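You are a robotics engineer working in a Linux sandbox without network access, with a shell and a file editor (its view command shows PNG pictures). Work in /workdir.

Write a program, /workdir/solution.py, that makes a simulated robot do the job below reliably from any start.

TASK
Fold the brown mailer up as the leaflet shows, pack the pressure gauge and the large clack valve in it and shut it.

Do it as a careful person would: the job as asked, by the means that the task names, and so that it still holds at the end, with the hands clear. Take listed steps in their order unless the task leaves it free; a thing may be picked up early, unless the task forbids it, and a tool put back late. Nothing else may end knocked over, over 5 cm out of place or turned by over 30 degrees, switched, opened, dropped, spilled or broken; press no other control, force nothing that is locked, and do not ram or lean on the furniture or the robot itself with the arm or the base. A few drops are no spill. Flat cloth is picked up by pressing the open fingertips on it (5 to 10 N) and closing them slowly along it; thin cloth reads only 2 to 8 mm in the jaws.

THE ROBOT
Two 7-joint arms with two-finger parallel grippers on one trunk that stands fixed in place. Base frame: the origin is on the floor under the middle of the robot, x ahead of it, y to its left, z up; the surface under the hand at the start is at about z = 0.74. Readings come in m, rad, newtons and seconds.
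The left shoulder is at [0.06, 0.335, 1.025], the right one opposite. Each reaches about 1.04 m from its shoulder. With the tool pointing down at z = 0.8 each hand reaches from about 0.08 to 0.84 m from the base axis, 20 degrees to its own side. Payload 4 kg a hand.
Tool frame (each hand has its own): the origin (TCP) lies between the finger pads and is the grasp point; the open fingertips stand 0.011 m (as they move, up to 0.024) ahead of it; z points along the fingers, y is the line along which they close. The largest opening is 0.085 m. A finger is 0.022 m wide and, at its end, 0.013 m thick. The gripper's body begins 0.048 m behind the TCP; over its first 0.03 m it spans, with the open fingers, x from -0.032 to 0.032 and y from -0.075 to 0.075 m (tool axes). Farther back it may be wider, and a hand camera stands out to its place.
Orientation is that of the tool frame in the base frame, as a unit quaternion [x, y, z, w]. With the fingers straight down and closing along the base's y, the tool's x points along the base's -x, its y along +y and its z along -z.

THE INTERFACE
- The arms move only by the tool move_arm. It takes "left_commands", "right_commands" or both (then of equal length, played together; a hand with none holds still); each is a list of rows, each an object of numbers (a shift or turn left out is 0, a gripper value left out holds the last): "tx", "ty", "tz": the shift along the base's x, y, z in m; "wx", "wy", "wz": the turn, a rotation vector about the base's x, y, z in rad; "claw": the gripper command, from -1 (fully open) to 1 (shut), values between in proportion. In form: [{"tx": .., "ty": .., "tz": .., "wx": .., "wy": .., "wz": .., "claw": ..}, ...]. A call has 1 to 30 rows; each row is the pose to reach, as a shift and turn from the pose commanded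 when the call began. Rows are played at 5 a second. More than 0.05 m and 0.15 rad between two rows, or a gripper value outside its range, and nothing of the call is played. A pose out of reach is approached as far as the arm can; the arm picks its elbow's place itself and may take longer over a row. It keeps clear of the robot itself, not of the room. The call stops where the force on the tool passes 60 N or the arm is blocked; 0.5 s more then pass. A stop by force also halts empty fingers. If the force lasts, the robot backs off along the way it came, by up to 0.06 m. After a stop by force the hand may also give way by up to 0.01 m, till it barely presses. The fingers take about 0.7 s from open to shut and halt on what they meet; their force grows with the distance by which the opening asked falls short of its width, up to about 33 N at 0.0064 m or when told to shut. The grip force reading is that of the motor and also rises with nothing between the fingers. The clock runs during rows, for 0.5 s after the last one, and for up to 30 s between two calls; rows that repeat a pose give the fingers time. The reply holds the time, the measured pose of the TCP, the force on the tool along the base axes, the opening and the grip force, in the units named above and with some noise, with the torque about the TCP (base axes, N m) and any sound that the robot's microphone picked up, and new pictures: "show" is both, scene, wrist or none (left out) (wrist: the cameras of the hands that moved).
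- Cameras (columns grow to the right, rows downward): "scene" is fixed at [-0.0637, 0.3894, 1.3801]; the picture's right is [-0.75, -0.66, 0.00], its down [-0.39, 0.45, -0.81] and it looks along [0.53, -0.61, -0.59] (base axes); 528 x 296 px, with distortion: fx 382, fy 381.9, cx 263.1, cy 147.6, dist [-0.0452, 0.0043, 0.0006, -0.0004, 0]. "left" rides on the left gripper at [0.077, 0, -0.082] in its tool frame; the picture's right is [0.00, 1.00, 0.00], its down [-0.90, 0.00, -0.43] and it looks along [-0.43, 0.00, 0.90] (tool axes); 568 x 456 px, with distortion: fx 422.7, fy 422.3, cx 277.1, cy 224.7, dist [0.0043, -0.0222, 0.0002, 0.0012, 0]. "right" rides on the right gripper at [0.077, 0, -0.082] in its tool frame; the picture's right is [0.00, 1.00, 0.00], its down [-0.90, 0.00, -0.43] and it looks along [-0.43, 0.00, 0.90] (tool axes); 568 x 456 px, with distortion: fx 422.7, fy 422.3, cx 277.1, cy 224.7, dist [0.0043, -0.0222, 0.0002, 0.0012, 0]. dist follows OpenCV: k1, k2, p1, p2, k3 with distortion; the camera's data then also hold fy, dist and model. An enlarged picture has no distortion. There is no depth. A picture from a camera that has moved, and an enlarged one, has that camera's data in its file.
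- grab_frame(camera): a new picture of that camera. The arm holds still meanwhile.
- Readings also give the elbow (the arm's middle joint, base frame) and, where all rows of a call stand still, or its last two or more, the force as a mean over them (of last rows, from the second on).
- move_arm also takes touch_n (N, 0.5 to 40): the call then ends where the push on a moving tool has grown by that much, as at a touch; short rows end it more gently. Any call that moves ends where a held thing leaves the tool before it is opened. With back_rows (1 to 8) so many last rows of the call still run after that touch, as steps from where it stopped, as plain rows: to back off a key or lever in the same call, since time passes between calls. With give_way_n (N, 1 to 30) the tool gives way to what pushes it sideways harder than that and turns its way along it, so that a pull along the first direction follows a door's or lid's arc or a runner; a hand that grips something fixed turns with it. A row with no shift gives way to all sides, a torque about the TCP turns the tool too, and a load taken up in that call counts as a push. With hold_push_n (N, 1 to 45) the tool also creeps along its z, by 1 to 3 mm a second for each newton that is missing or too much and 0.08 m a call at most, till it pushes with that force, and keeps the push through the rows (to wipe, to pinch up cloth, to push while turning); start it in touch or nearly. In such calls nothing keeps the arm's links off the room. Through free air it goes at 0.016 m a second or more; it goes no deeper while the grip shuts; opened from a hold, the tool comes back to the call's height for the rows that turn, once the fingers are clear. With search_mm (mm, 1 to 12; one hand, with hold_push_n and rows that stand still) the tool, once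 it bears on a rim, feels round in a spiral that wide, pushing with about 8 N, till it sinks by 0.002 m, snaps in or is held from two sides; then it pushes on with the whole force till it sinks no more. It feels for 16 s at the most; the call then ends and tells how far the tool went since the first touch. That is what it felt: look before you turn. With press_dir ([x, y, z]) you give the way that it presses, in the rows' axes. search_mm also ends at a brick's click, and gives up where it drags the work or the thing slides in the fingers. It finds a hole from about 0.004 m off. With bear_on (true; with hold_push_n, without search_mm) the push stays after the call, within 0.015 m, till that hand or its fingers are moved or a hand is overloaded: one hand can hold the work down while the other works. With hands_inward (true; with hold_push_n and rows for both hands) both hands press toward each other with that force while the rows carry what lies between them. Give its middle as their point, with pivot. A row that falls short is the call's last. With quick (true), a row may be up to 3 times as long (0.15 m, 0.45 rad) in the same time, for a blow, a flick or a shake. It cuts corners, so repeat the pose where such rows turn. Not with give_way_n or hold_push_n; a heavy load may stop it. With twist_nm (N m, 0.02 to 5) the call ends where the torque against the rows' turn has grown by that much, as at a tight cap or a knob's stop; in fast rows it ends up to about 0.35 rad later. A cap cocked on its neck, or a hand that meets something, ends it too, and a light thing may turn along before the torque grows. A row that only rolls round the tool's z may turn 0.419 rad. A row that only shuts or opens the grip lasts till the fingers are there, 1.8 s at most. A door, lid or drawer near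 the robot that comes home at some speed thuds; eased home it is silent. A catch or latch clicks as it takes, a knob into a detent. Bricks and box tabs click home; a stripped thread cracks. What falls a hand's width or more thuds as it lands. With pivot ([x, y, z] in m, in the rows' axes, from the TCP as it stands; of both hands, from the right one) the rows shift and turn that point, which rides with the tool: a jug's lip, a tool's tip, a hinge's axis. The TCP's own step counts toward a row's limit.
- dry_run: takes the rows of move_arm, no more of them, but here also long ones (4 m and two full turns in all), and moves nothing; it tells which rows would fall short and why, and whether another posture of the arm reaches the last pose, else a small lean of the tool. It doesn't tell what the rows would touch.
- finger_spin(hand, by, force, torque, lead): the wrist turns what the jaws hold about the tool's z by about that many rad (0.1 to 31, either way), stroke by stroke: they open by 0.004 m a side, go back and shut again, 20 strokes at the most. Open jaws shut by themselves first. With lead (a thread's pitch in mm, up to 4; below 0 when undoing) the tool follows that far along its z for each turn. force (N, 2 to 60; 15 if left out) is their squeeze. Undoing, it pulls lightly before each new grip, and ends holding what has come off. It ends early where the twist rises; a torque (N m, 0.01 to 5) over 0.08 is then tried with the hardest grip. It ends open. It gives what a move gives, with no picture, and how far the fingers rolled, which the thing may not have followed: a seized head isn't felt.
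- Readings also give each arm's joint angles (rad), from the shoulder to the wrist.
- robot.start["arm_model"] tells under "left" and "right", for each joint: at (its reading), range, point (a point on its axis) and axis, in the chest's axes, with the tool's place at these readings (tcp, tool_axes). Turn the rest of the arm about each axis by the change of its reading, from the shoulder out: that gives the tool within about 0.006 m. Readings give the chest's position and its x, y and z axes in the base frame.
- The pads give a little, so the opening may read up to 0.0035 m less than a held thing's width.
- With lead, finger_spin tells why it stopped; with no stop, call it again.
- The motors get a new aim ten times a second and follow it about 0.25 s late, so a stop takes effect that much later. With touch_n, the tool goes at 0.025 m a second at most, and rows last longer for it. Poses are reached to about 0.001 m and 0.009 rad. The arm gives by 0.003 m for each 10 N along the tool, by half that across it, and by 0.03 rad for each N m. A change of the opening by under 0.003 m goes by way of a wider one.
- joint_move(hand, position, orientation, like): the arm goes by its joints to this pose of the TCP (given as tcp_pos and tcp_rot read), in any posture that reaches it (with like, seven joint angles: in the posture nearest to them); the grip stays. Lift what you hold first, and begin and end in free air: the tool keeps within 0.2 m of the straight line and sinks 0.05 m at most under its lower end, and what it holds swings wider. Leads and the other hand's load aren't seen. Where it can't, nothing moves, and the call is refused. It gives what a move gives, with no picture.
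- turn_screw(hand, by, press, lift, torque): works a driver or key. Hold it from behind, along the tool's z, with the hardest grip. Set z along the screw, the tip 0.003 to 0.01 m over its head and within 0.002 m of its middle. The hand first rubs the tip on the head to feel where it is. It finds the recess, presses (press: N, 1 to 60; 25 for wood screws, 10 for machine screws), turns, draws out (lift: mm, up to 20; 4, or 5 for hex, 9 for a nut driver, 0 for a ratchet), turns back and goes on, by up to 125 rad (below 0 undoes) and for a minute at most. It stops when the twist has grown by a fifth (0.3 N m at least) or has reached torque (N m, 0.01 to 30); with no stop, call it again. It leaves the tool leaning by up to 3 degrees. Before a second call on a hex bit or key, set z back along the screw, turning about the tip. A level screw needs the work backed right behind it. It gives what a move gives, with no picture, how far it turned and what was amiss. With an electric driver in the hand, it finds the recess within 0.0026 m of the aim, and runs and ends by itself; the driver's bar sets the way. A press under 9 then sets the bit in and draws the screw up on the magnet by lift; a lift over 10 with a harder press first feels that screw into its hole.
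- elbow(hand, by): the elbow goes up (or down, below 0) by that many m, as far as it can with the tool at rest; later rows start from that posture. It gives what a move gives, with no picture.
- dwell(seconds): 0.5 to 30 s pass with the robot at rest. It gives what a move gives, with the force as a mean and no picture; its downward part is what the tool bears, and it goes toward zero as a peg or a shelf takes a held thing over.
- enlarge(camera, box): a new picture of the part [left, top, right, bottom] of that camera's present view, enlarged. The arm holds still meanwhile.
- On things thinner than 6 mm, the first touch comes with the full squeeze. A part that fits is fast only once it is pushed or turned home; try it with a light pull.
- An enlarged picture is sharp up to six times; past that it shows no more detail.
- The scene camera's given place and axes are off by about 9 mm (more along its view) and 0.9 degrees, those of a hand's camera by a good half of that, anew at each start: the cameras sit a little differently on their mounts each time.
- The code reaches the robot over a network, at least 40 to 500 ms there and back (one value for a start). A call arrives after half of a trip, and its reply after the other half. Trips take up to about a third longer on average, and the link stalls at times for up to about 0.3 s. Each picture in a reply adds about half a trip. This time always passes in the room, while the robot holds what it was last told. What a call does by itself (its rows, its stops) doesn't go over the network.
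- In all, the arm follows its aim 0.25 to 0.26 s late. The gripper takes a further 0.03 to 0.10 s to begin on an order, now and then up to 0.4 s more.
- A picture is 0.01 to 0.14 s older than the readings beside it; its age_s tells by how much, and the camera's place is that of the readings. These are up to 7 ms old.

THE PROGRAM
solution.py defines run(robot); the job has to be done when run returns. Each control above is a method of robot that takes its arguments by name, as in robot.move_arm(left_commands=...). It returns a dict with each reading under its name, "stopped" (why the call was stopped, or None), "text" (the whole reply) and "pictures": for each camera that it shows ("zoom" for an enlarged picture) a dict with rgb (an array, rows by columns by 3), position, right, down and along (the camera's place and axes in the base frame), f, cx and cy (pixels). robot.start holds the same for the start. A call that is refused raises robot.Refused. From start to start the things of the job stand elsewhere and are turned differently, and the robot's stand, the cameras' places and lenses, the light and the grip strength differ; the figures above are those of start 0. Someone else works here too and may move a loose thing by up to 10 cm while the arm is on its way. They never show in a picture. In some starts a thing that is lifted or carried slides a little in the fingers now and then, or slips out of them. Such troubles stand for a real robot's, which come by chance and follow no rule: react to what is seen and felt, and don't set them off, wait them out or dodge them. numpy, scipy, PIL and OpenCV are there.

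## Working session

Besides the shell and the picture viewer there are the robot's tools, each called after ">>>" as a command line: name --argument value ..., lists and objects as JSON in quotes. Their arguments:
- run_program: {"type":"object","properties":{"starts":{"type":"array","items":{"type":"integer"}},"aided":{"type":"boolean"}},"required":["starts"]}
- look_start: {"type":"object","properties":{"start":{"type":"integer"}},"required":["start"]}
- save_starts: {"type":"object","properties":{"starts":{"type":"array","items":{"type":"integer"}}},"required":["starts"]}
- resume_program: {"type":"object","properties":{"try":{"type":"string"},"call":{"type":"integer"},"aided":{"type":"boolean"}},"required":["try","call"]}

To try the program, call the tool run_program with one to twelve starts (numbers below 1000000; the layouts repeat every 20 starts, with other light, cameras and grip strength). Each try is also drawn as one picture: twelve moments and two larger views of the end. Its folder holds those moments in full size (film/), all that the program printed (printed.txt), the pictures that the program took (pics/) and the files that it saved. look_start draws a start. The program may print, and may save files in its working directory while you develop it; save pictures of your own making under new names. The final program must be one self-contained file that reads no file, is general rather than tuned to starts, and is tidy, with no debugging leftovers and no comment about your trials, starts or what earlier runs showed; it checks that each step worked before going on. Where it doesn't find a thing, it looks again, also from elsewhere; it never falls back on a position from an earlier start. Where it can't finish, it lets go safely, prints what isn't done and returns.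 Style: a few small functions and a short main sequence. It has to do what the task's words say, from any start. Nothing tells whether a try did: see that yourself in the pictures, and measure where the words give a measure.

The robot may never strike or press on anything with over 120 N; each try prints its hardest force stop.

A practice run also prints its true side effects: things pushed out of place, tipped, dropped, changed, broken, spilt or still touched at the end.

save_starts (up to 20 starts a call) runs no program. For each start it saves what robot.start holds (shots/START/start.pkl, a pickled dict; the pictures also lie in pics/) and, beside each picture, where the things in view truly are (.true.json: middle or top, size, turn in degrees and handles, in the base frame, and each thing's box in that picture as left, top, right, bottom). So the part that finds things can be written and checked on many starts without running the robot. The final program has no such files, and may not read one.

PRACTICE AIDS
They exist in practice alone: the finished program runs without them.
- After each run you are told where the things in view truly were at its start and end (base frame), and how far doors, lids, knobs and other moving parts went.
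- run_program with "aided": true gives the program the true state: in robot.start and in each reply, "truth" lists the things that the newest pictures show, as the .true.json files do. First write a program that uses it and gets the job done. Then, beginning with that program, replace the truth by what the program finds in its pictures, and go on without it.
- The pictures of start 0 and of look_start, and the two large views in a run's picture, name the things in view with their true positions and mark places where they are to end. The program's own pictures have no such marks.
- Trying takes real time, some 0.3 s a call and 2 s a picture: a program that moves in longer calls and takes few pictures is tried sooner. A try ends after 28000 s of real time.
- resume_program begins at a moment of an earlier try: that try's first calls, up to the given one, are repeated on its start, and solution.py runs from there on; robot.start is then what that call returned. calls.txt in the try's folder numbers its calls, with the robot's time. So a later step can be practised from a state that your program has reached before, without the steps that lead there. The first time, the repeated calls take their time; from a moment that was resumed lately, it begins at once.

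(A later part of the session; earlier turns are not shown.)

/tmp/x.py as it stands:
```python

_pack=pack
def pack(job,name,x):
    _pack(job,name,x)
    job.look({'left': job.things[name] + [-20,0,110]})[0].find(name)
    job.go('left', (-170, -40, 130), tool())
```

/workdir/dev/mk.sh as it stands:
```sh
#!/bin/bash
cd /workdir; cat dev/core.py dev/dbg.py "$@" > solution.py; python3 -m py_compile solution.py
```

```bash
cd /workdir; ls; wc -l src/*.py; cat src/mk.sh; cat my/x.py
```

```text
__pycache__
dev
my
pics
runs
shots
solution.py
src
start0
  214 src/a_core.py
  229 src/b_eyes.py
  239 src/c_place.py
  405 src/d_fold.py
   47 src/e_main.py
   39 src/shim.py
 1173 total
#!/bin/sh
cd /workdir; cat src/a_core.py src/b_eyes.py src/c_place.py src/d_fold.py src/e_main.py > solution.py
[ "$1" = dbg ] && cat src/shim.py >> solution.py
[ -n "$2" ] && cat "$2" >> solution.py
python3 -m py_compile solution.py; wc -l solution.py
_F=open('probe.txt','w')
def show(job,tag,keys='L T',hand='right'):
    A={_SHORT.get(x['name'][13:]):x.get('now') for x in job.reply.get('truth') or []}
    g=job.gap(hand)
    print(tag,'g%.0f f%.0f,%.0f'%(g,*job.force(hand)[1:]),' '.join('%s=%.0f'%(k,A[k]) for k in keys.split() if k in A),job.reply['stopped'] and 'STOP' or '',file=_F,flush=True,end=' |' if tag[0]==' ' else '\n')
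def off(job):
    job.shift('right',0,gap=70,rest=2,may_stop=True); job.shift('right',[0,0,110],pace=15,may_stop=True); job.settle('right')
def spoil(job,a0,top):
    R,P=tool(-90,0,10),tip(0,y=-12)
    job.path('right',[(on_lid(32,72,-50,a0),R)],P,gap=0)
    job.path('right',[(on_lid(32,72,-1.5,a),R) for a in np.arange(a0,top+1,4)],P,pace=8,may_stop=True); job.dwell(5); show(job,' spoilt')
    job.go('right',(32,-18,190),R,P,may_stop=True); job.dwell(2); show(job,' rest')
def probe(job,d):
    (p, R), P = astride_lid(52), tip(62, y=-31)
    way = [d+on_lid(32, 99.6 + 36 * cosd(a), 36 * sind(a), angle) for a, angle in ((55, 58), (70, 59), (85, 57), (100, 54))]
    end = d+p - R.apply([0, 42, 0])
    job.path('right', [(d+vec(32, -40, z), R) for z in (220, 165)], P, gap=62)
    job.path('right', [(way[0], R)], P, pace=6,may_stop=True); show(job,' d%d,%d'%tuple(d[1:]))
    job.path('right', [(q, R) for q in way[1:3]], P, pace=6,may_stop=True); show(job,' 85')
    job.path('right', [(q, R) for q in (way[3], end)], P, pace=6,may_stop=True); show(job,' end')
    job.play({'right': [job.row(end, R, tip(gap, y=-gap / 2), gap) for gap in (57, 52, 47, 42, 42)]},may_stop=True); show(job,'shut')
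    off(job)
_shut=shut_lid
def shut_lid(job,attempt):
    if attempt:
        r=_shut(job,attempt); show(job,'attempt %d %s'%(attempt,r)); return r
    P = tip(42, y=21)
    job.hold('left', vec(-77, -15, 66), tool(-90, -30), tip(30, x=-11), 30, 18)
    job.go('right', (150, 20, 240), tool(-60), P)
    r=start_lid(job,28); show(job,' start %s'%r)
    job.path('right', [astride_lid(a) for a in np.arange(14, 49, 2)], P, pace=8); show(job,'a48')
    off(job)
    spoil(job,15,83); probe(job,vec(0,0,0))
    spoil(job,35,83); probe(job,vec(0,4,0))
    spoil(job,35,83); probe(job,vec(0,-4,0))
    spoil(job,35,91); probe(job,vec(0,0,0))
    spoil(job,35,91); probe(job,vec(0,0,-3))
    spoil(job,35,91); probe(job,vec(0,0,3))
    spoil(job,35,87)
    job.go('right', (200,-18,250), tool(-90), P)
    job.release('left', 40)
    job.go('left', (-150, 0, 170), tool(-90, -20), tip(85), gap=85, rest=15)
    return False
```

```bash
cd /workdir; cat src/d_fold.py
```

```text
# ---------------------------------------------------------------- raising the front and back walls

FRONT, BACK = vec(0, -1, 0), vec(0, 1, 0)


def arc(out, length, angle):
    return length * (out * cosd(angle) + UP * sind(angle))


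def on_wall(x, out, angle, radius=50):
    """A point on the outer face of the front or the back wall."""
    return vec(x, 0, 1.5) + 51.5 * out + arc(out, radius, angle) + arc(out, 1.5, angle - 90)


def pin(job, hand, angles, *hold):
    """Holds the mailer down with one hand and measures it with the other, again if it had been moved."""
    for _ in range(3):
        expected = job.box
        job.hold(hand, *hold)
        locate(job, angles, [HAND[-SIDE[hand]]])
        if norm(job.box - expected) < 9:
            return
        job.release(hand)
    raise NotDone('holding the mailer down')


def pin_floor(job, x, y, angles):
    pin(job, 'left', angles, vec(x, y, 3), tool(0, -32), tip(y=7.5), 0, 38, 0.35)


def pin_flap(job, s, angles):
    pin(job, HAND[s], angles, vec(s * 146, 0, 10), tool(-90 * s, 45 * s), tip(85), 80, 35)


def lift_edge(job, x, length, push, top):
    """Lifts the front edge by friction about a crease that far behind it, then lets it go; False if it slipped."""
    R, P, edge = tool(), tip(x=-11), vec(x, -112, 0)
    beside, crease, lifted = edge + 8 * FRONT, edge - length * FRONT, True
    job.path('right', [(beside + [60, -15, 110], R), (beside + 50 * UP, R)] + [(beside + 8 * UP, R)] * 2, P, gap=0)
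    job.settle('right')
    for height in (0, 1.3):  # Level with the table's top, the finger may catch on the table's own edge.
        job.path('right', [(beside + height * UP, R)] * 2 + [(edge + 2 * FRONT + height * UP, R)], P)
        if job.force('right') @ FRONT < 3:
            break
    job.shift('right', 0, rest=3, push=-push * FRONT)
    for low in range(0, top, 18):
        start = job.where('right', P) - arc(FRONT, length, low)
        job.path('right', [(start + arc(FRONT, length, a), R) for a in np.linspace(low, low + 18, 7)[1:]], P,
                 pace=7, push=-arc(FRONT, push, low + 4))
        lifted = job.force('right') @ FRONT > 2.5
        if not lifted:
            break
    job.path('right', [(crease + arc(FRONT, length + 10, a), R) for a in (low + 10, top * 0.6, top / 3, top / 3)], P,
             pace=25)
    job.settle('right')
    return lifted


def crease_back(job, attempt):
    """Lays the blank square and bends its back crease once, so that the lid's end stands off the table."""
    set_out(job)
    pin_floor(job, -22, 85, FLAT)
    lifted = at_work_place(job, 2) and lift_edge(job, -22, 163, 12 + 2 * attempt, 54)
    job.shift('right', [80, 0, 60])
    job.release('left')
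    return lifted


def overbend(job, x, out, R):
    """Holds a wall far over for a while, so that it springs back to upright; False if the finger feels no wall."""
    P = tip(x=-11)
    job.path('right', [(on_wall(x, out, a), R) for a in (135, 150, 150)], P, pace=4)
    p = job.where('right', P)
    reached = np.degrees(np.arctan2(p[2] - 1.5, p @ out - 51.5))
    job.go('right', on_wall(x, out, 150 + np.clip(145.3 - reached, 0, 8)), R, P, pace=4)
    job.dwell(8)
    return norm(job.force('right')) > 3


def raise_front(job):
    R, leant, P = tool(), tool(0, 15), tip(x=-11)
    pin_floor(job, 24, 25, BACK_CREASED)
    until_done(lambda attempt: lift_edge(job, 24, 60, 16 + attempt, 36), 'lifting the front wall', 4)
    job.path('right', [(vec(24, y, z), R) for y, z in ((-120, 22), (-120, 2), (-114, 2))], P, pace=25)
    job.shift('right', 0, rest=5, push=4 * BACK)
    start = job.where('right', P) - arc(FRONT, 60, 13)
    job.path('right', [(start + arc(FRONT, 60, a), R) for a in np.linspace(13, 45, 8)[1:]], P, pace=10, push=4 * BACK)
    job.path('right', [(vec(35, -75, 31), tool(0, 6)), (vec(55, -45, 32), leant), (on_wall(55, FRONT, 122, 46), leant),
                       (on_wall(55, FRONT, 133), leant)], P, pace=12)
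    felt = overbend(job, 55, FRONT, leant)
    job.path('right', [(on_wall(55, FRONT, 130), leant), (on_wall(55, FRONT, 110), leant),
                       (vec(55, -80, 50), tool(0, 10)), (vec(55, -85, 90), R)], P, pace=15)
    job.release('left', 110)
    check(felt, 'raising the front wall')


def raise_back(job):
    """Pushes the back wall up by the lid's end, then slides down the lid onto the wall itself."""
    R, P, rest = tool(-180), tip(x=-11), BACK_CREASED['back']

    def at(a):
        if a > 90:
            return on_wall(0.4 * a - 76, BACK, a,
                           np.interp(a, [90, 97, 105, 115, 122, 130], [205, 150, 125, 100, 75, 50])), R
        return vec(-40, 51.5, 1.5 - np.interp(a, [rest, rest + 10, 88], [34, 28, 8])) + arc(BACK, 211, a), R

    pin_flap(job, -1, FRONT_UP)
    job.path('right', [(vec(60, 100, 160), tool(-90)), *[(vec(-40, 274, z), tool(-180, 0, -8)) for z in (130, 18)],
                       (vec(-40, 260, 18), R)], P, gap=0)
    job.path('right', [at(a) for a in [*np.linspace(rest, 30, 8), *np.linspace(32, 90, 24),
                                       *np.linspace(92, 128, 18)]], P)
    felt = overbend(job, -22, BACK, R)
    job.path('right', [at(a) for a in (140, 128, 122, 115, 105, 97, 90)]
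             + [(vec(-40, 170, z), R) for z in (205, 260)], P)
    job.path('right', [(vec(150, 170, 260), tool(-120, 20)), (vec(220, 0, 150), tool(-90, 45))])
    job.release('left', 40)
    check(felt, 'raising the back wall')


# ---------------------------------------------------------------- folding the ears in

def fold_ear(job, s, end):
    """Sweeps an ear far inward with a fingertip and holds it there a moment."""
    def at(a):
        r = np.interp(a, [40, 90], [43, 38])
        return (vec(s * (80 + r * cosd(a)), end * (53 - r * sind(a)), np.interp(a, [100, 140], [14, 15.5])),
                tool(-90 * s, s * np.interp(a, [100, 140], [45, 55])))

    R = at(0)[1]
    sweep = [*np.arange(-35, 10, 7), *np.linspace(14, 143, 14), *[143] * 17, *np.arange(130, 40, -15)]
    around = [(vec(s * x, end * y, z), R)
              for x, y, z in ((160, 20, 35), (156, 55, 18), (152, 78, 14), (140, 82, 14), (125, 82, 14))]
    job.path(HAND[s], around[:1], gap=0)
    job.path(HAND[s], [*around[1:], *map(at, sweep), (vec(s * 140, end * 25, 30), R)], pace=20)


def fold_ears(job, s):
    """Folds both ears of a side in and nudges them into line."""
    hand, R, P = HAND[s], tool(-90 * s, 45 * s), tip(24)
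    fold_ear(job, s, -1)
    fold_ear(job, s, 1)
    job.path(hand, [(vec(s * 135, 0, 20), R)] * 3, P, gap=24)
    job.path(hand, [(vec(s * x, 0, z), R) for x, z in ((84, 15), (84, 15), (84, 15), (110, 18), (165, 70))], P, pace=10)


def square_walls(job):
    """Nudges the front and back walls upright again."""
    R = tool()
    job.path('left', [(vec(-150, -70, 130), tool(45, -20)), (vec(-35, -98, 110), R), (vec(-35, -95, 45), R)], gap=0)
    job.path('left', [(vec(-35, y, 45), R) for y in (-78, -65, -65, -65)], pace=6)
    job.path('left', [(vec(-35, y, z), R) for y, z in ((-90, 45), (-90, 100), (-40, 240), (160, 240), (160, 185))])
    job.path('left', [(vec(-35, y, z), R) for y, z in ((90, 188), (50, 195), (50, 195), (50, 195))], pace=12)
    job.path('left', [(vec(-35, 95, 195), R), (vec(-35, 95, 245), R), (vec(-170, 20, 245), R)])


def fold_all_ears(job):
    """Each hand folds the ears of its side while the other holds the mailer; False if an ear still stands out."""
    pin_flap(job, -1, EARS_OUT)
    fold_ears(job, 1)
    job.release('left', 40)
    pin_flap(job, 1, EARS_OUT)
    fold_ears(job, -1)
    square_walls(job)
    job.release('right', 40)
    views = job.look_at_mailer(-85, 240, spin=180) + locate(job, WALLS)
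    return not any(view.left_behind(job.box, EARS_OUT, WALLS) for view in views)


# ---------------------------------------------------------------- raising the side walls and rolling them over

def outer_tip(s, gap):
    return tip(max(gap, 3), y=-s * max(gap, 3) / 2)


def key_of(job, sides=(-1, 1)):
    """X and Z of the outer fingertip, the outward lean and the gap, as a mean over hands in mirror image."""
    keys = []
    for s in sides:
        x, _, z = job.where(HAND[s], outer_tip(s, job.grip[HAND[s]]), aimed=True)
        keys.append((s * x, z, np.degrees(np.arcsin(-s * job.turned(HAND[s]).apply(UP)[0])), job.grip[HAND[s]]))
    return np.mean(keys, 0)


def jaws(job, keys, sides=(-1, 1), y=0., pace=8., **options):
    """Moves hands in mirror image through such keys. The gap changes in steps that the gripper takes directly."""
    rows, a = {HAND[s]: [] for s in sides}, key_of(job, sides)
    gap = a[3]
    for b in np.array(keys, float):
        for x, z, lean, wanted in np.linspace(a, b, int(max(abs(b - a) / [pace, pace, 5, 9])) + 2)[1:]:
            gap = wanted if abs(wanted - gap) >= 3.5 or wanted == 0 else gap
            for s in sides:
                rows[HAND[s]].append(job.row(vec(s * x, y, z), tool(0, s * lean), outer_tip(s, gap), gap))
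        a = b
    job.play(rows, **options)


def bend_flaps(job):
    """Lifts the ends of both side flaps by friction, beside their tabs, so that their upper creases give way."""
    beside_tab, squeeze = dict(y=-28), dict(y=-28, hold_push_n=5.5, hands_inward=True)
    job.paths({h: [(vec(SIDE[h] * 178, -28, 100), tool(0, 4 * SIDE[h]))] for h in HANDS}, tip(85), gap=85)
    jaws(job, [(218, 3, 4, 85)], pace=30, **beside_tab)
    jaws(job, [(218, 3, 4, 85)] * 5 + [(209.5, 3, 4, 85)] * 2, hold_push_n=2.5, **beside_tab)
    jaws(job, [(209, 0, 4, 85)] * 4, **squeeze)
    x = key_of(job)[0]
    jaws(job, [(x + 58 * (cosd(a) - 1), 68 * sind(a), 4, 85) for a in np.linspace(0, 40, 14)[1:]], **squeeze)
    x = key_of(job)[0]
    if x > 185:
        jaws(job, [(x - 8, 49, 4, 85), (x - 14, 52, 4, 85)], pace=4, **beside_tab)
    jaws(job, [(203, 46, 4, 85), (214, 35, 10, 70), (222, 18, 20, 45)], **beside_tab)
    return x > 185


def grip_flaps(job):
    """Bends the side flaps, pushes their ends upright and pinches them; False if a hand holds no card."""
    if bend_flaps(job):
        jaws(job, [(222, 18, 20, 45), (220, 3, 20, 45), (205, 3, 20, 45), (195.3, 16, 24, 45), (183.3, 29, 28, 45),
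                   (170.3, 38.4, 30, 45)], pace=6)
        jaws(job, [(147, 30, 0, 30)] + [(147, 30, 0, 0)] * 3)
        if all(1.5 < job.gap(hand) < 5 for hand in HANDS):
            return True
        jaws(job, [(180, 36, 0, 60), (195, 100, 0, 60)])
    locate(job, WALLS)
    return False


def raise_sides(job):
    """Draws the outer walls up by the flaps' ends, then pushes them upright and the ends over the ears."""
    def link(a):
        return 147 + 59 * (cosd(a) - cosd(7)), 30 + 59 * (sind(a) - sind(7)), 0, 0

    until_done(lambda _: grip_flaps(job), 'gripping the side flaps', 4)
    jaws(job, [link(a) for a in (*np.linspace(12, 66, 11), *[66] * 7, 58, 50, 42, 34, 34)])
    x, z = link(34)[:2]
    jaws(job, [(x + 30, z + 6, 0, 60), (x + 30, z + 6, 0, 60), (x + 45, 125, 5, 60)], pace=15)
    jaws(job, [(235, 110, 25, 60), (225, 30, 33, 60)], pace=20)
    jaws(job, [(150, 24, 48, 60), (115, 32, 48, 60), (86, 44, 48, 60), (86, 44, 48, 60)], y=-8)
    jaws(job, [astride(165, 40, 44), astride(180, 40, 42), astride(200, 40, 36), astride(200, 40, 36)], y=-8)


def astride(angle, radius, height):
    """The key that has one fingertip on the outer wall at this height, the other on the inner wall at this angle."""
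    x = 85 - (77.5 + radius * cosd(angle) + 1.5 * sind(angle))
    z = height - (63 + radius * sind(angle) - 1.5 * cosd(angle))
    return 85, height, np.degrees(np.arctan2(-z, x)), np.hypot(x, z)


def latch_side(job, s):
    """Rolls an inner wall down, pinches it to the outer one and presses on top till its tab is in the slot."""
    hand, clicks = HAND[s], job.clicks
    for key in ([astride(220, 46, 28), astride(237, 52, 17), (85, 11, 0, 27)]
                + [(85, 8, 0, gap) for gap in (20, 14, 9, 0)]):
        jaws(job, [key] * 2, [s], y=-8)
    thickness = job.gap(hand)
    jaws(job, [(90, 8, 0, 22)] * 3, [s], y=-8)
    jaws(job, [(90, 80, 0, 22)], [s], y=-8, pace=20)
    job.go(hand, (s * 80, -8, 76), tool(), gap=0, rest=2)
    job.go(hand, (s * 80, -8, 60), tool(), touch_n=15)
    job.path(hand, [(vec(s * 80, -8, 80), tool()), (vec(s * 190, -8, 130), tool(0, s * 15))])
    check(thickness < 12 and job.clicks > clicks, f'latching the {hand} side wall')


# ---------------------------------------------------------------- packing

def pack(job, name, x):
    """Brings a thing low to the left wall, lifts it over and sets it on the mailer's floor."""
    R = tool(0, -np.sign(x) * 8, -2)

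    def way(start):
        wide = min(start[0], -225)
        low = [start, vec(wide, start[1], 28), vec(wide, -5, 28), vec(-150, -5, 28), vec(-140, -5, 80)]
        return [(p, tool()) for p in low] + [(vec(x, -3, 80), R), (vec(x, -3, 25), R)]

    locate(job, TRAY)
    carry(job, name, way, 8, lambda p: all(abs(job.local(p)) < [70, 45, 1]))
    job.go('left', (-170, -40, 130), tool())


# ---------------------------------------------------------------- folding the lid's flaps and shutting it

def on_lid(x, up, inward=0., angle=-4.):
    """A point of the lid, shut by this angle. The back wall comes upright as the lid starts to shut."""
    hinge = vec(x, np.interp(angle, [-4, 10], [56.8, 54]), 62.4)
    return hinge + arc(FRONT, up, 90 - angle) + arc(FRONT, inward, -angle)


def on_wing(s, angle, up=48):
    return on_lid(s * (72 + 38 * cosd(angle)), up, 38 * sind(angle))


def on_tuck(angle):
    out = 1.5 + 11 * abs(cosd(angle))
    return on_lid(35, 99.6 + 42 * cosd(angle) + out * sind(angle), 42 * sind(angle) - out * cosd(angle))


def fold_wing(job, s, gap):
    """Sweeps a wing round with one finger of the open hand, then pinches it toward the lid."""
    hand, R, P = HAND[s], tool(-90 * s, 45 * s), tip(60, y=-34 * s)
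    job.path(hand, [(on_wing(s, -30) + [50 * s, 0, 50], R), (on_wing(s, -30), R)], P, gap=60)
    job.path(hand, [(on_wing(s, a, np.interp(a, [30, 125], [48, 43])), R)
                    for a in (*np.linspace(-30, 30, 9), *np.linspace(42, 125, 8), 125, 125)], P)
    job.go(hand, on_lid(50 * s, 43, max(1, gap / 2 - 1.5)), R, tip(gap), gap=gap, rest=5 + gap)


def leave_wing(job, s):
    job.shift(HAND[s], 0, gap=16)
    job.go(HAND[s], on_lid(50 * s, 43, 12), tool(-90 * s, 45 * s), gap=58, rest=2)
    job.shift(HAND[s], [90 * s, -3, 50], pace=15)


def square_left_wing(job):
    """Nudges the wing that served as a handle back to a right angle."""
    R = tool(0, 0, -40)
    way = [(-150, 70, 100), (-25, 70, 100), (-25, 54, 36), (-55, 54, 36), (-55, 54, 36), (-55, 54, 36), (-35, 54, 36),
           (-35, 90, 100)]
    job.path('left', [(on_lid(*p), R) for p in way[:3]], gap=0)
    job.path('left', [(on_lid(*p), R) for p in way[3:]], pace=12)


def fold_tuck(job):
    R = tool(0, 18)
    sweep = [-15, *np.linspace(-8, 27, 6), *np.linspace(40, 112, 8), *[112] * 5, *np.linspace(100, 40, 5)]
    job.path('right', [(on_lid(150, 190, 30), tool(-45, 30)), (on_lid(45, 190, -35), R)], gap=0)
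    job.path('right', [(on_tuck(a), R) for a in sweep] + [(on_lid(50, 180, 20), R), (on_lid(190, 180, 40), R)])


def fold_flaps(job):
    """The right hand steadies the lid for the left wing; the left then holds that for the other wing and the tuck."""
    R, p = tool(-90, 45), on_lid(52, 60)
    locate(job, TRAY)
    job.paths({'left': [(vec(-190, 20, 170), tool(45, -30))],
               'right': [(vec(200, 0, 170), tool(-45, 30)), (p - 90 * R.apply(UP), R)]}, gap=45)
    job.go('right', p, R, pace=20, rest=1)
    job.shift('right', 0, gap=0, rest=2)
    check(job.gap('right') > 1.5, 'gripping the lid')
    fold_wing(job, -1, 0)
    check(job.gap('left') > 5, 'folding the left wing')
    job.shift('right', 0, gap=30, rest=2)
    job.shift('right', -120 * R.apply(UP))
    fold_wing(job, 1, 16)
    leave_wing(job, 1)
    fold_tuck(job)
    leave_wing(job, -1)
    square_left_wing(job)
    job.go('left', (-170, -40, 200), tool())
    check(not any(view.left_behind(job.box, TRAY, FLAPS) for view in locate(job, FLAPS)), "folding the lid's flaps")


def astride_lid(angle, clear=0):
    """The pose that has the rear fingertip on the lid, shut by this angle, and the front one on the tuck."""
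    lean = np.interp(angle, [0, 55], [-8, 20])
    up = 99.6 - 39 * cosd(70 - angle + lean) / sind(110)
    return on_lid(32, up, -1.5 - clear, angle), tool(-90, 0, -lean)


def start_lid(job, behind):
    """Bends the tuck under and starts the lid's swing; False if the tuck's end wedges between the fingers."""
    P, (p, R) = tip(42, y=21), astride_lid(-3, 9)
    job.path('right', [(p + [0, behind, z], R) for z in (80, 65)], P, gap=54)
    job.go('right', p + 6 * BACK, R, P, pace=8)
    job.path('right', [(p, R)] * 3 + [astride_lid(a) for a in np.arange(0, 14, 2)], P, gap=42, pace=8)
    if job.gap('right') < 48:
        return True
    job.shift('right', 0, gap=75, rest=2)
    job.shift('right', [0, 25, 90], pace=12)
    return False


def catch_tuck(job):
    """Bends the tuck of a lid that has sprung ajar under with the front fingertip, then shuts the rear one onto it."""
    (p, R), P = astride_lid(52), tip(62, y=-31)
    way = [on_lid(32, 99.6 + 36 * cosd(a), 36 * sind(a), angle) for a, angle in ((55, 58), (70, 59), (85, 57), (100, 54))]
    end = p - R.apply([0, 42, 0])
    job.path('right', [(vec(32, -40, z), R) for z in (220, 165)], P, gap=62)
    job.path('right', [(q, R) for q in (*way, end)], P, pace=6)
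    job.play({'right': [job.row(end, R, tip(gap, y=-gap / 2), gap) for gap in (57, 52, 47, 42, 42)]})


def shut_lid(job, attempt):
    """One fingertip swings the lid down while the other keeps the tuck bent; False if the lid doesn't stay down."""
    P = tip(42, y=21)
    if attempt:
        locate(job, AJAR)
    job.hold('left', vec(-77, -15, 66), tool(-90, -30), tip(30, x=-11), 30, 18)
    job.go('right', (150, 20, 240), tool(-60), P)
    if attempt:
        catch_tuck(job)
    else:
        until_done(lambda again: start_lid(job, 28 + 5 * again), 'bending the tuck under')
    job.path('right', [astride_lid(a) for a in np.arange(54 if attempt else 14, 67, 2)], P, pace=8)
    inside = [(vec(32, y, z), tool(-90, 0, -lean)) for y, z, lean in ((-6.7, 87, 17), (-9, 82, 13), (-10.5, 77, 8))]
    job.path('right', inside, P, pace=3)
    p, R = inside[-1][0], tool(-90)
    job.play({'right': [job.row(p, R, tip(gap, y=gap / 2), gap) for gap in (50, 58, 66, 75, 85, 85)]})
    P = tip(85, y=42.5)
    job.go('right', (32, -18, 61), R, P, pace=3, touch_n=12)
    job.dwell(6)
    down = job.where('right', P)[2] < 64
    job.go('right', (32, -18, 72), R, P, pace=3, rest=3)
    job.path('right', [(vec(32, -18, 130), R), (vec(200, -18, 250), R)], P, pace=20)
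    job.release('left', 40)
    job.go('left', (-150, 0, 170), tool(-90, -20), tip(85), gap=85, rest=15)
    job.shift('left', 0, show='wrist')
    return down and View(job.reply['pictures']['left'], job.cameras['left']).lid_is_down(job.box)
```

```bash
cd /workdir; cat src/e_main.py; cat src/a_core.py
```

```text
# ---------------------------------------------------------------- the job

def fold_tray(job):
    job.unwind()
    survey(job)
    until_done(lambda attempt: crease_back(job, attempt), 'creasing the back wall', 4)
    raise_front(job)
    raise_back(job)
    until_done(lambda _: fold_all_ears(job), 'folding the ears in', 2)
    raise_sides(job)
    latch_side(job, -1)
    latch_side(job, 1)


def shut(job):
    until_done(partial(shut_lid, job), 'shutting the lid', 4)


def let_go(job, hand):
    """Ends a hold, sets down a thing that is in the jaws, opens them and lifts the hand clear."""
    if hand in job.pressing:
        job.release(hand)
    if job.grip[hand] == 0 and job.gap(hand) > 25:
        job.shift(hand, (4 - job.where(hand)[2]) * UP, touch_n=4)
    job.shift(hand, 0, gap=max(job.gap(hand), 20) + 10, rest=3, may_stop=True)
    job.shift(hand, max(0, 260 - job.where(hand)[2]) * UP, pace=20, may_stop=True)


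def run(robot):
    job = Job(robot)
    to_do = [('fold the mailer up', fold_tray),
             ('pack the pressure gauge', partial(pack, name='pressure gauge', x=26)),
             ('pack the clack valve', partial(pack, name='clack valve', x=-28)),
             ("fold the lid's flaps", fold_flaps),
             ('shut the mailer', shut)]
    try:
        while to_do:
            to_do[0][1](job)
            to_do.pop(0)
        print('The mailer is folded, packed and shut.')
    except (NotDone, robot.Refused) as trouble:
        print(f'Trouble: {trouble}. Not done:', ', '.join(name for name, _ in to_do))
        for hand in reversed(HANDS):
            with suppress(NotDone, robot.Refused):
                let_go(job, hand)
"""Folds the brown mailer, packs the pressure gauge and the clack valve in it and shuts it.

Lengths are in mm and angles in degrees. Most moves are given in the box frame: its origin lies on the table under the
middle of the mailer's floor, X points to the right side wall and Y to the lid.
"""
import re
from contextlib import suppress
from functools import partial

import cv2
import numpy as np
from numpy.linalg import norm
from scipy.optimize import least_squares
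from scipy.spatial.transform import Rotation as Rot

TABLE = 740.
HANDS = ('left', 'right')
SIDE = {'left': -1, 'right': 1}
HAND = {-1: 'left', 1: 'right'}
SHOULDER = {'left': np.array([60., 335, 1025 - TABLE]), 'right': np.array([60., -335, 1025 - TABLE])}
POSTURE = [-0.2, 0.3, -0.4, 1.5, 0.1, 1.4, 2.4]
DOWN = Rot.from_quat([0, 1, 0, 0])
UP = np.array([0., 0, 1])
LEVEL = np.array([1., 1, 0])


class NotDone(Exception):
    """A step has not worked."""


def check(ok, trouble):
    if not ok:
        raise NotDone(trouble)


def until_done(step, trouble, times=3):
    """Repeats a step, which is told the number of its attempt, until it reports success."""
    check(any(step(attempt) for attempt in range(times)), trouble)


def vec(*a):
    return np.array(a, float)


def unit(v):
    return np.asarray(v, float) / norm(v)


def sind(a):
    return np.sin(np.radians(a))


def cosd(a):
    return np.cos(np.radians(a))


def turn(x=0., y=0., z=0.):
    return Rot.from_rotvec([x, y, z], degrees=True)


def placed(pose, points):
    """Points of a frame with this x, y and yaw, in the base frame."""
    return np.asarray(points) @ turn(z=pose[2]).as_matrix().T + [pose[0], pose[1], 0]


# ---------------------------------------------------------------- moving the arms

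def tool(spin=0., lean_x=0., lean_y=0.):
    """Tool axes in the box frame. Spin 0 closes along X with the camera in front; the wrist leans toward +X, +Y."""
    return turn(-lean_y, lean_x) * turn(z=90 + spin) * DOWN


def tip(gap=0., x=0., y=0.):
    """A point at the fingers' ends, in tool axes."""
    return vec(x, y, 24 - 13 * (gap / 85) ** 2)


def lean_and_spin(hand, R):
    """Splits an orientation into a lean and a spin that lies within the wrist's range."""
    z = -R.apply(UP)
    axis = np.cross(UP, z)
    lean = axis / max(norm(axis), 1e-9) * np.degrees(np.arccos(np.clip(z[2], -1, 1)))
    spin = (turn(*lean).inv() * R * DOWN.inv()).as_rotvec(degrees=True)[2]
    low = -50 if hand == 'left' else -310
    return vec(lean[0], lean[1], (spin - low) % 360 + low)


class Arms:
    """Moves points of the tools along paths in the box frame. Heights count from the table."""

    def __init__(self, robot):
        self.robot, self.reply, self.box = robot, robot.start, vec(0, 0, -90)
        self.aim = {h: self.measured(h) for h in HANDS}
        self.grip, self.pressing, self.clicks = {h: 85. for h in HANDS}, {}, 0

    @property
    def axes(self):
        return turn(z=self.box[2])

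    def local(self, p):
        return self.axes.inv().apply(p - self.box * LEVEL)

    def measured(self, hand):
        return 1000 * vec(*self.reply[hand + '_tcp_pos']) - TABLE * UP, Rot.from_quat(self.reply[hand + '_tcp_rot'])

    def gap(self, hand):
        return 1000 * self.reply[hand + '_finger_gap']

    def force(self, hand):
        return self.axes.inv().apply(self.reply[hand + '_ft_force'])

    def where(self, hand, point=tip(), aimed=False):
        p, R = self.aim[hand] if aimed else self.measured(hand)
        return self.local(p + R.apply(point))

    def turned(self, hand):
        return self.axes.inv() * self.aim[hand][1]

    def settle(self, *hands):
        """Counts later moves from the measured pose, which takes out the arm's standing error."""
        self.aim.update({h: self.measured(h) for h in hands})

    def unwind(self):
        """Gives the arms a posture with the elbows up, from which each wrist is free to spin its own way round."""
        for hand, s in SIDE.items():
            self.reply = self.robot.joint_move(hand=hand, position=[0.45, -0.28 * s, 1.09], like=POSTURE,
                                               orientation=list((turn(z=-30 * s) * DOWN).as_quat()))
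        self.settle(*HANDS)

    def row(self, p, R, point, gap):
        return placed(self.box, p - R.apply(point)), self.axes * R, gap

    def rows(self, hand, poses, point=tip(), gap=None, pace=35.):
        """Cuts a path into rows of at most pace mm."""
        p, R = self.aim[hand]
        a, q0, rows = p + R.apply(point), lean_and_spin(hand, R), []
        for p, R in poses:
            b, q1 = placed(self.box, p), lean_and_spin(hand, self.axes * R)
            n = int(max(norm(b - a) / pace, norm(q1 - q0) / 6)) + 1
            for k in np.arange(1, n + 1) / n:
                q = q0 + (q1 - q0) * k
                R = turn(q[0], q[1]) * turn(z=q[2]) * DOWN
                rows.append((a + (b - a) * k - R.apply(point), R, gap))
            a, q0 = b, q1
        return rows

    def command(self, hand, p, R, gap):
        values = [*(p - self.aim[hand][0]) / 1000, *(R * self.aim[hand][1].inv()).as_rotvec()]
        values += [] if gap is None else [np.clip(1 - gap / 42.5, -1, 1)]
        return dict(zip(('tx', 'ty', 'tz', 'wx', 'wy', 'wz', 'claw'), map(float, values)))

    def distance(self, rows, k):
        return sum(norm(rows[h][k][0] - self.aim[h][0]) + 300 * (rows[h][k][1] * self.aim[h][1].inv()).magnitude()
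                   for h in rows)

    def send(self, rows, **options):
        self.reply = self.robot.move_arm(**{h + '_commands': [self.command(h, *row) for row in rows[h]] for h in rows},
                                         **options)
        self.clicks += self.reply['text'].count('click')
        for hand in rows:
            p, R, gap = rows[hand][-1]
            self.aim[hand], self.grip[hand] = (p, R), self.grip[hand] if gap is None else gap
        short = re.search(r'out of reach.*?row (\d+)', self.reply['text'])
        if self.reply['stopped'] or short or 'hold_push_n' in options:
            self.settle(*rows)
        return self.reply['stopped'], int(short[1]) if short else 30

    def play(self, rows, may_stop=False, **options):
        """Plays rows for one or both hands; False if stopped. Goes on after a short row or card that springs free."""
        count, first, springs = max(map(len, rows.values())), 0, 0
        rows = {h: r + r[-1:] * (count - len(r)) for h, r in rows.items()}
        may_stop = may_stop or 'touch_n' in options or 'hold_push_n' in options
        while first < count:
            stop, played = self.send({h: rows[h][first:first + 30] for h in rows}, **options)
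            if not stop:
                first += played
            elif 'left the tool' in stop and not may_stop and springs < 3:
                played = range(first, first + int(re.search(r'row (\d+)', stop)[1]))
                first, springs = min(played, key=lambda k: self.distance(rows, k)), springs + 1
            else:
                check(may_stop, 'the arm was stopped: ' + stop)
                return False
        return True

    def paths(self, poses, point=tip(), gap=None, pace=35., push=None, **options):
        if push is not None:
            options.update(hold_push_n=float(norm(push)), press_dir=list(self.axes.apply(unit(push))))
        return self.play({h: self.rows(h, poses[h], point, gap, pace) for h in poses}, **options)

    def path(self, hand, poses, point=tip(), **options):
        return self.paths({hand: poses}, point, **options)

    def go(self, hand, p, R, point=tip(), rest=0, **options):
        return self.path(hand, [(vec(*p), R)] * (1 + rest), point, **options)

    def shift(self, hand, by, **options):
        return self.go(hand, self.where(hand, aimed=True) + by, self.turned(hand), **options)

    def dwell(self, seconds):
        self.reply = self.robot.dwell(seconds=seconds)

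    def hold(self, hand, p, R, point, gap, force, slant=0.):
        """Presses the mailer down at p until release; the slant offsets the arm's sideways give."""
        self.path(hand, [(p + [30 * SIDE[hand], 0, 100], R), (p + 11 * UP, R)], point, gap=gap)
        self.go(hand, p - 6 * UP, R, point, touch_n=3)
        self.pressing[hand] = unit(slant * unit((self.local(SHOULDER[hand]) - p) * LEVEL) - UP)
        self.shift(hand, 0, rest=5, push=force * self.pressing[hand], bear_on=True)
        check(norm(self.where(hand, point) - p) < 12 and self.force(hand)[2] > force / 2, 'holding the mailer down')

    def release(self, hand, rise=60):
        clear = self.where(hand) - 45 * self.pressing.pop(hand)
        self.go(hand, clear, self.turned(hand), pace=15, rest=1)
        self.settle(hand)
        self.shift(hand, [30 * SIDE[hand], 0, rise])
```

```bash
cd /workdir; ls runs | tail -30; for d in runs/076_*; do echo == $d; cat $d/probe.txt 2>/dev/null | cut -c1-260; tail -3 $d/printed.txt | cut -c1-200; done
```

```text
073_start86
073_start88
073_start89
073_start92
074_start78
074_start87
074_start90
074_start91
074_start93
074_start94
075_start100
075_start101
075_start102
075_start103
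075_start104
075_start105
075_start106
075_start107
075_start108
075_start109
075_start110
075_start111
076_start106
076_start78
076_start86
076_start95
076_start96
076_start97
076_start98
076_start99
== runs/076_start106
Trouble: row 1 steps farther than a row can; nothing moved. Not done: fold the mailer up, pack the pressure gauge, pack the clack valve, fold the lid's flaps, shut the mailer
== runs/076_start78
 start True g42 f0,3 L=15 T=112  |a48 g44 f-1,4 L=43 T=111 
 spoilt g0 f1,2 L=81 T=64  | rest g0 f-0,0 L=48 T=64  | d0,0 g62 f0,0 L=54 T=66  | 85 g62 f-1,1 L=54 T=91  | end g63 f-2,1 L=51 T=109  |shut g43 f1,0 L=51 T=110 
 spoilt g0 f-1,3 L=82 T=59  | rest g0 f-0,-0 L=50 T=59  | d4,0 g62 f-1,-0 L=59 T=64  | 85 g63 f-2,0 L=60 T=92  | end g63 f-2,1 L=61 T=106  |shut g43 f-2,1 L=62 T=106 
 spoilt g0 f-0,5 L=86 T=49  | rest g0 f-0,-0 L=53 T=51  | d-4,0 g62 f1,-0 L=59 T=61  | 85 g62 f-1,0 L=57 T=83  | end g62 f-1,1 L=53 T=99  |shut g43 f-2,0 L=62 T=90 
 spoilt g0 f-1,12 L=92 T=5  | rest g0 f-1,0 L=57 T=26  | d0,0 g62 f-1,0 L=69 T=36  | 85 g63 f-3,1 L=73 T=57  | end g63 f-5,2 L=71 T=83  |shut g43 f-3,1 L=72 T=77 
 spoilt g0 f-1,10 L=96 T=-7  | rest g0 f0,0 L=59 T=13  | d0,-3 g62 f1,1 L=75 T=25  | 85 g62 f-0,-0 L=81 T=29  | end g62 f-1,0 L=81 T=29  |shut g42 f-0,0 L=82 T=29 
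 spoilt g0 f0,8 L=94 T=1  | rest g0 f-0,0 L=59 T=13  | d0,3 g62 f0,0 L=72 T=24  | 85 g63 f-0,1 L=78 T=28  | end g63 f-1,0 L=77 T=28  |shut g42 f0,1 L=77 T=28 
 spoilt g0 f-0,4 L=92 T=14  | rest g0 f-0,1 L=59 T=14  |attempt 1 False g85 f0,0 L=59 T=13 
attempt 2 False g85 f-1,1 L=59 T=13 
attempt 3 False g86 f-0,0 L=59 T=13 
Trouble: shutting the lid. Not done: shut the mailer
== runs/076_start86
 start True g42 f1,2 L=13 T=110  |a48 g43 f-0,2 L=44 T=111 
 spoilt g0 f1,3 L=81 T=61  | rest g0 f-1,-0 L=48 T=61  | d0,0 g62 f0,0 L=56 T=63  | 85 g62 f-1,2 L=57 T=89  | end g63 f-3,2 L=52 T=110  |shut g42 f-2,2 L=54 T=110 
 spoilt g0 f-0,3 L=83 T=56  | rest g0 f1,0 L=51 T=56  | d4,0 g62 f1,-0 L=60 T=61  | 85 g63 f-2,0 L=60 T=91  | end g63 f-4,1 L=58 T=111  |shut g42 f-2,1 L=61 T=104 
 spoilt g0 f-0,4 L=86 T=49  | rest g0 f0,0 L=53 T=50  | d-4,0 g62 f-0,0 L=60 T=61  | 85 g62 f-1,0 L=59 T=83  | end g62 f-2,1 L=54 T=98  |shut g42 f-1,1 L=61 T=92 
 spoilt g0 f-0,14 L=92 T=2  | rest g0 f0,0 L=57 T=22  | d0,0 g62 f0,1 L=70 T=32  | 85 g62 f-1,0 L=76 T=43  | end g62 f-2,1 L=80 T=41  |shut g42 f-0,1 L=81 T=36 
 spoilt g0 f0,10 L=95 T=0  | rest g0 f0,0 L=59 T=19  | d0,-3 g62 f0,-0 L=74 T=30  | 85 g62 f-1,0 L=80 T=39  | end g62 f-2,2 L=82 T=37  |shut g42 f-0,1 L=82 T=34 
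 spoilt g0 f1,9 L=94 T=2  | rest g0 f-1,0 L=59 T=19  | d0,3 g62 f0,1 L=70 T=30  | 85 g62 f-1,0 L=77 T=35  | end g62 f0,0 L=78 T=35  |shut g41 f0,0 L=78 T=35 
 spoilt g0 f-1,5 L=91 T=18  | rest g0 f0,0 L=59 T=19  |attempt 1 False g85 f0,0 L=59 T=20 
attempt 2 False g85 f-0,1 L=59 T=20 
attempt 3 False g85 f-0,-0 L=59 T=20 
Trouble: shutting the lid. Not done: shut the mailer
== runs/076_start95
 start True g43 f-1,2 L=13 T=110  |a48 g44 f-1,4 L=44 T=111 
 spoilt g0 f-0,3 L=81 T=61  | rest g0 f-1,0 L=48 T=61  | d0,0 g62 f0,0 L=56 T=63  | 85 g63 f-1,0 L=56 T=92  | end g63 f-3,0 L=55 T=107  |shut g42 f-2,0 L=56 T=107 
 spoilt g0 f-1,4 L=84 T=53  | rest g0 f-0,0 L=51 T=53  | d4,0 g62 f-0,1 L=61 T=60  | 85 g63 f-2,1 L=61 T=90  | end g63 f-3,2 L=62 T=104  |shut g42 f-2,1 L=62 T=105 
 spoilt g0 f-0,6 L=86 T=46  | rest g0 f-0,-0 L=53 T=49  | d-4,0 g63 f-1,-0 L=60 T=59  | 85 g63 f-2,-0 L=60 T=82  | end g63 f-2,0 L=54 T=99  |shut g43 f-2,1 L=60 T=95 
 spoilt g0 f-1,12 L=93 T=5  | rest g0 f0,0 L=57 T=25  | d0,0 g62 f0,-0 L=70 T=35  | 85 g63 f-2,2 L=75 T=50  | end g63 f-3,2 L=79 T=48  |shut g42 f0,0 L=80 T=40 
 spoilt g0 f0,10 L=96 T=-3  | rest g0 f-0,-0 L=59 T=18  | d0,-3 g62 f-0,-0 L=75 T=30  | 85 g62 f-1,1 L=80 T=38  | end g62 f-2,1 L=82 T=37  |shut g42 f0,1 L=82 T=33 
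 spoilt g0 f-1,8 L=96 T=-0  | rest g0 f-0,0 L=59 T=18  | d0,3 g62 f-0,0 L=72 T=29  | 85 g62 f-1,0 L=78 T=34  | end g62 f-2,0 L=78 T=34  |shut g42 f-0,1 L=79 T=33 
 spoilt g0 f-0,5 L=93 T=11  | rest g0 f1,-1 L=59 T=18  |attempt 1 False g85 f-0,1 L=59 T=18 
attempt 2 False g85 f0,-1 L=60 T=18 
attempt 3 False g85 f-0,-0 L=60 T=18 
Trouble: shutting the lid. Not done: shut the mailer
== runs/076_start96
 start True g43 f-0,3 L=19 T=109  |a48 g43 f-1,4 L=43 T=112 
 spoilt g0 f1,4 L=82 T=59  | rest g0 f0,0 L=49 T=59  | d0,0 g62 f-0,0 L=58 T=62  | 85 g62 f-2,0 L=58 T=90  | end g62 f-3,1 L=57 T=108  |shut g43 f-1,2 L=60 T=103 
 spoilt g0 f-0,6 L=86 T=45  | rest g0 f-0,0 L=53 T=50  | d4,0 g63 f-0,1 L=61 T=61  | 85 g63 f-1,0 L=62 T=88  | end g64 f-2,2 L=61 T=103  |shut g42 f-2,1 L=61 T=103 
 spoilt g0 f-2,5 L=88 T=46  | rest g0 f-0,0 L=54 T=50  | d-4,0 g62 f-0,0 L=60 T=60  | 85 g62 f-3,1 L=60 T=82  | end g62 f-1,2 L=55 T=98  |shut g42 f-1,1 L=63 T=94 
 spoilt g0 f-2,11 L=93 T=5  | rest g0 f1,-0 L=58 T=24  | d0,0 g62 f-0,0 L=70 T=35  | 85 g62 f-3,1 L=75 T=50  | end g63 f-4,2 L=74 T=70  |shut g43 f-2,2 L=75 T=64 
 spoilt g0 f0,10 L=96 T=-11  | rest g0 f0,0 L=60 T=10  | d0,-3 g62 f1,0 L=78 T=21  | 85 g62 f-1,1 L=83 T=25  | end g62 f1,1 L=83 T=25  |shut g42 f-1,1 L=83 T=25 
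 spoilt g0 f-1,9 L=95 T=-5  | rest g0 f0,0 L=60 T=10  | d0,3 g63 f1,1 L=74 T=21  | 85 g63 f-1,0 L=79 T=24  | end g63 f-0,-0 L=79 T=24  |shut g42 f-1,-0 L=78 T=24 
 spoilt g0 f1,3 L=91 T=17  | rest g0 f-1,-0 L=60 T=17  |attempt 1 False g85 f-0,0 L=60 T=10 
attempt 2 False g85 f-0,-0 L=60 T=10 
attempt 3 False g85 f0,0 L=60 T=10 
Trouble: shutting the lid. Not done: shut the mailer
== runs/076_start97
 start True g42 f-1,3 L=14 T=113  |a48 g44 f-0,3 L=43 T=113 
 spoilt g0 f0,3 L=80 T=62  | rest g0 f-1,0 L=48 T=62  | d0,0 g62 f-0,0 L=55 T=65  | 85 g63 f-1,1 L=56 T=91  | end g63 f-3,1 L=54 T=108  |shut g42 f-2,1 L=56 T=106 
 spoilt g0 f-0,6 L=84 T=49  | rest g0 f-1,-1 L=51 T=51  | d4,0 g62 f0,0 L=60 T=60  | 85 g62 f-1,1 L=59 T=92  | end g62 f-4,1 L=60 T=106  |shut g43 f-2,1 L=61 T=104 
 spoilt g0 f-1,5 L=87 T=44  | rest g0 f-0,1 L=54 T=51  | d-4,0 g62 f0,-1 L=59 T=61  | 85 g62 f-2,0 L=58 T=83  | end g62 f-2,1 L=53 T=100  |shut g42 f-0,-1 L=62 T=95 
 spoilt g0 f-2,11 L=93 T=5  | rest g0 f-0,-0 L=58 T=25  | d0,0 g63 f0,0 L=70 T=35  | 85 g63 f-3,1 L=73 T=56  | end g64 f-4,2 L=69 T=84  |shut g43 f-3,1 L=70 T=80 
 spoilt g0 f-2,9 L=97 T=-11  | rest g0 f1,1 L=60 T=10  | d0,-3 g62 f0,1 L=77 T=22  | 85 g62 f1,1 L=84 T=25  | end g62 f-1,1 L=83 T=25  |shut g42 f-0,1 L=84 T=25 
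 spoilt g0 f-0,9 L=97 T=-14  | rest g0 f-1,-0 L=60 T=6  | d0,3 g62 f0,1 L=76 T=16  | 85 g63 f-1,1 L=82 T=19  | end g63 f-0,0 L=80 T=19  |shut g42 f-0,0 L=80 T=19 
 spoilt g0 f-0,2 L=93 T=14  | rest g0 f0,0 L=60 T=14  |attempt 1 False g85 f0,0 L=60 T=6 
attempt 2 False g85 f0,-0 L=61 T=6 
attempt 3 False g85 f-1,-1 L=61 T=6 
Trouble: shutting the lid. Not done: shut the mailer
== runs/076_start98
 start True g42 f-1,2 L=13 T=110  |a48 g43 f-1,2 L=44 T=111 
 spoilt g0 f0,2 L=80 T=63  | rest g0 f0,-0 L=47 T=63  | d0,0 g62 f0,0 L=55 T=66  | 85 g62 f-1,0 L=55 T=92  | end g62 f-3,1 L=52 T=109  |shut g43 f-0,1 L=53 T=109 
 spoilt g0 f-1,4 L=81 T=59  | rest g0 f-0,-0 L=49 T=59  | d4,0 g63 f-1,0 L=57 T=63  | 85 g63 f-2,0 L=58 T=92  | end g63 f-3,1 L=59 T=106  |shut g42 f-2,2 L=62 T=104 
 spoilt g0 f-1,5 L=87 T=44  | rest g0 f0,-1 L=53 T=50  | d-4,0 g62 f-1,-0 L=59 T=62  | 85 g62 f-0,1 L=58 T=82  | end g62 f-1,2 L=53 T=99  |shut g42 f0,1 L=61 T=94 
 spoilt g0 f-1,11 L=93 T=1  | rest g0 f0,0 L=57 T=21  | d0,0 g62 f0,1 L=71 T=32  | 85 g62 f-1,1 L=77 T=42  | end g62 f-1,1 L=80 T=40  |shut g42 f-0,-0 L=81 T=36 
 spoilt g0 f-1,9 L=96 T=-1  | rest g0 f-1,-1 L=59 T=18  | d0,-3 g62 f1,0 L=75 T=28  | 85 g63 f-0,1 L=81 T=36  | end g63 f-2,1 L=82 T=35  |shut g42 f-1,0 L=82 T=33 
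 spoilt g0 f1,8 L=97 T=-8  | rest g0 f-1,0 L=60 T=12  | d0,3 g63 f0,-0 L=74 T=23  | 85 g62 f-2,2 L=80 T=27  | end g62 f-0,1 L=79 T=27  |shut g42 f0,1 L=80 T=27 
 spoilt g0 f0,4 L=93 T=13  | rest g0 f0,0 L=60 T=13  |attempt 1 False g86 f-0,0 L=60 T=12 
attempt 2 False g84 f1,1 L=60 T=12 
attempt 3 False g86 f1,0 L=60 T=12 
Trouble: shutting the lid. Not done: shut the mailer
== runs/076_start99
 start True g42 f-0,3 L=13 T=110  |a48 g43 f-0,4 L=43 T=113 
 spoilt g0 f-0,3 L=80 T=62  | rest g0 f0,0 L=48 T=62  | d0,0 g62 f-0,0 L=54 T=66  | 85 g62 f-1,0 L=55 T=92  | end g63 f-2,1 L=52 T=110  |shut g42 f-2,1 L=53 T=109 
 spoilt g0 f0,4 L=84 T=54  | rest g0 f0,0 L=51 T=54  | d4,0 g62 f-0,-0 L=60 T=62  | 85 g63 f-2,2 L=59 T=92  | end g63 f-3,2 L=57 T=108  |shut g42 f-3,1 L=61 T=104 
 spoilt g0 f0,5 L=87 T=44  | rest g0 f-1,0 L=54 T=51  | d-4,0 g63 f1,0 L=60 T=60  | 85 g63 f-0,0 L=60 T=82  | end g63 f-2,0 L=55 T=99  |shut g42 f-1,1 L=61 T=95 
 spoilt g0 f-1,11 L=94 T=5  | rest g0 f-0,-0 L=58 T=25  | d0,0 g62 f0,-0 L=70 T=36  | 85 g62 f-2,2 L=76 T=48  | end g63 f-1,1 L=80 T=45  |shut g42 f-0,1 L=81 T=39 
 spoilt g0 f-1,10 L=96 T=-2  | rest g0 f0,0 L=59 T=18  | d0,-3 g61 f0,0 L=75 T=29  | 85 g62 f-1,0 L=81 T=38  | end g62 f-2,1 L=83 T=36  |shut g42 f0,0 L=84 T=33 
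 spoilt g0 f-1,9 L=96 T=1  | rest g0 f0,-1 L=59 T=18  | d0,3 g63 f1,1 L=72 T=28  | 85 g63 f-1,0 L=78 T=34  | end g63 f1,0 L=79 T=34  |shut g42 f-0,0 L=78 T=34 
 spoilt g0 f0,5 L=93 T=16  | rest g0 f-0,-0 L=60 T=18  |attempt 1 False g85 f0,0 L=60 T=19 
attempt 2 False g85 f1,-0 L=60 T=18 
attempt 3 False g85 f1,0 L=60 T=18 
Trouble: shutting the lid. Not done: shut the mailer
```

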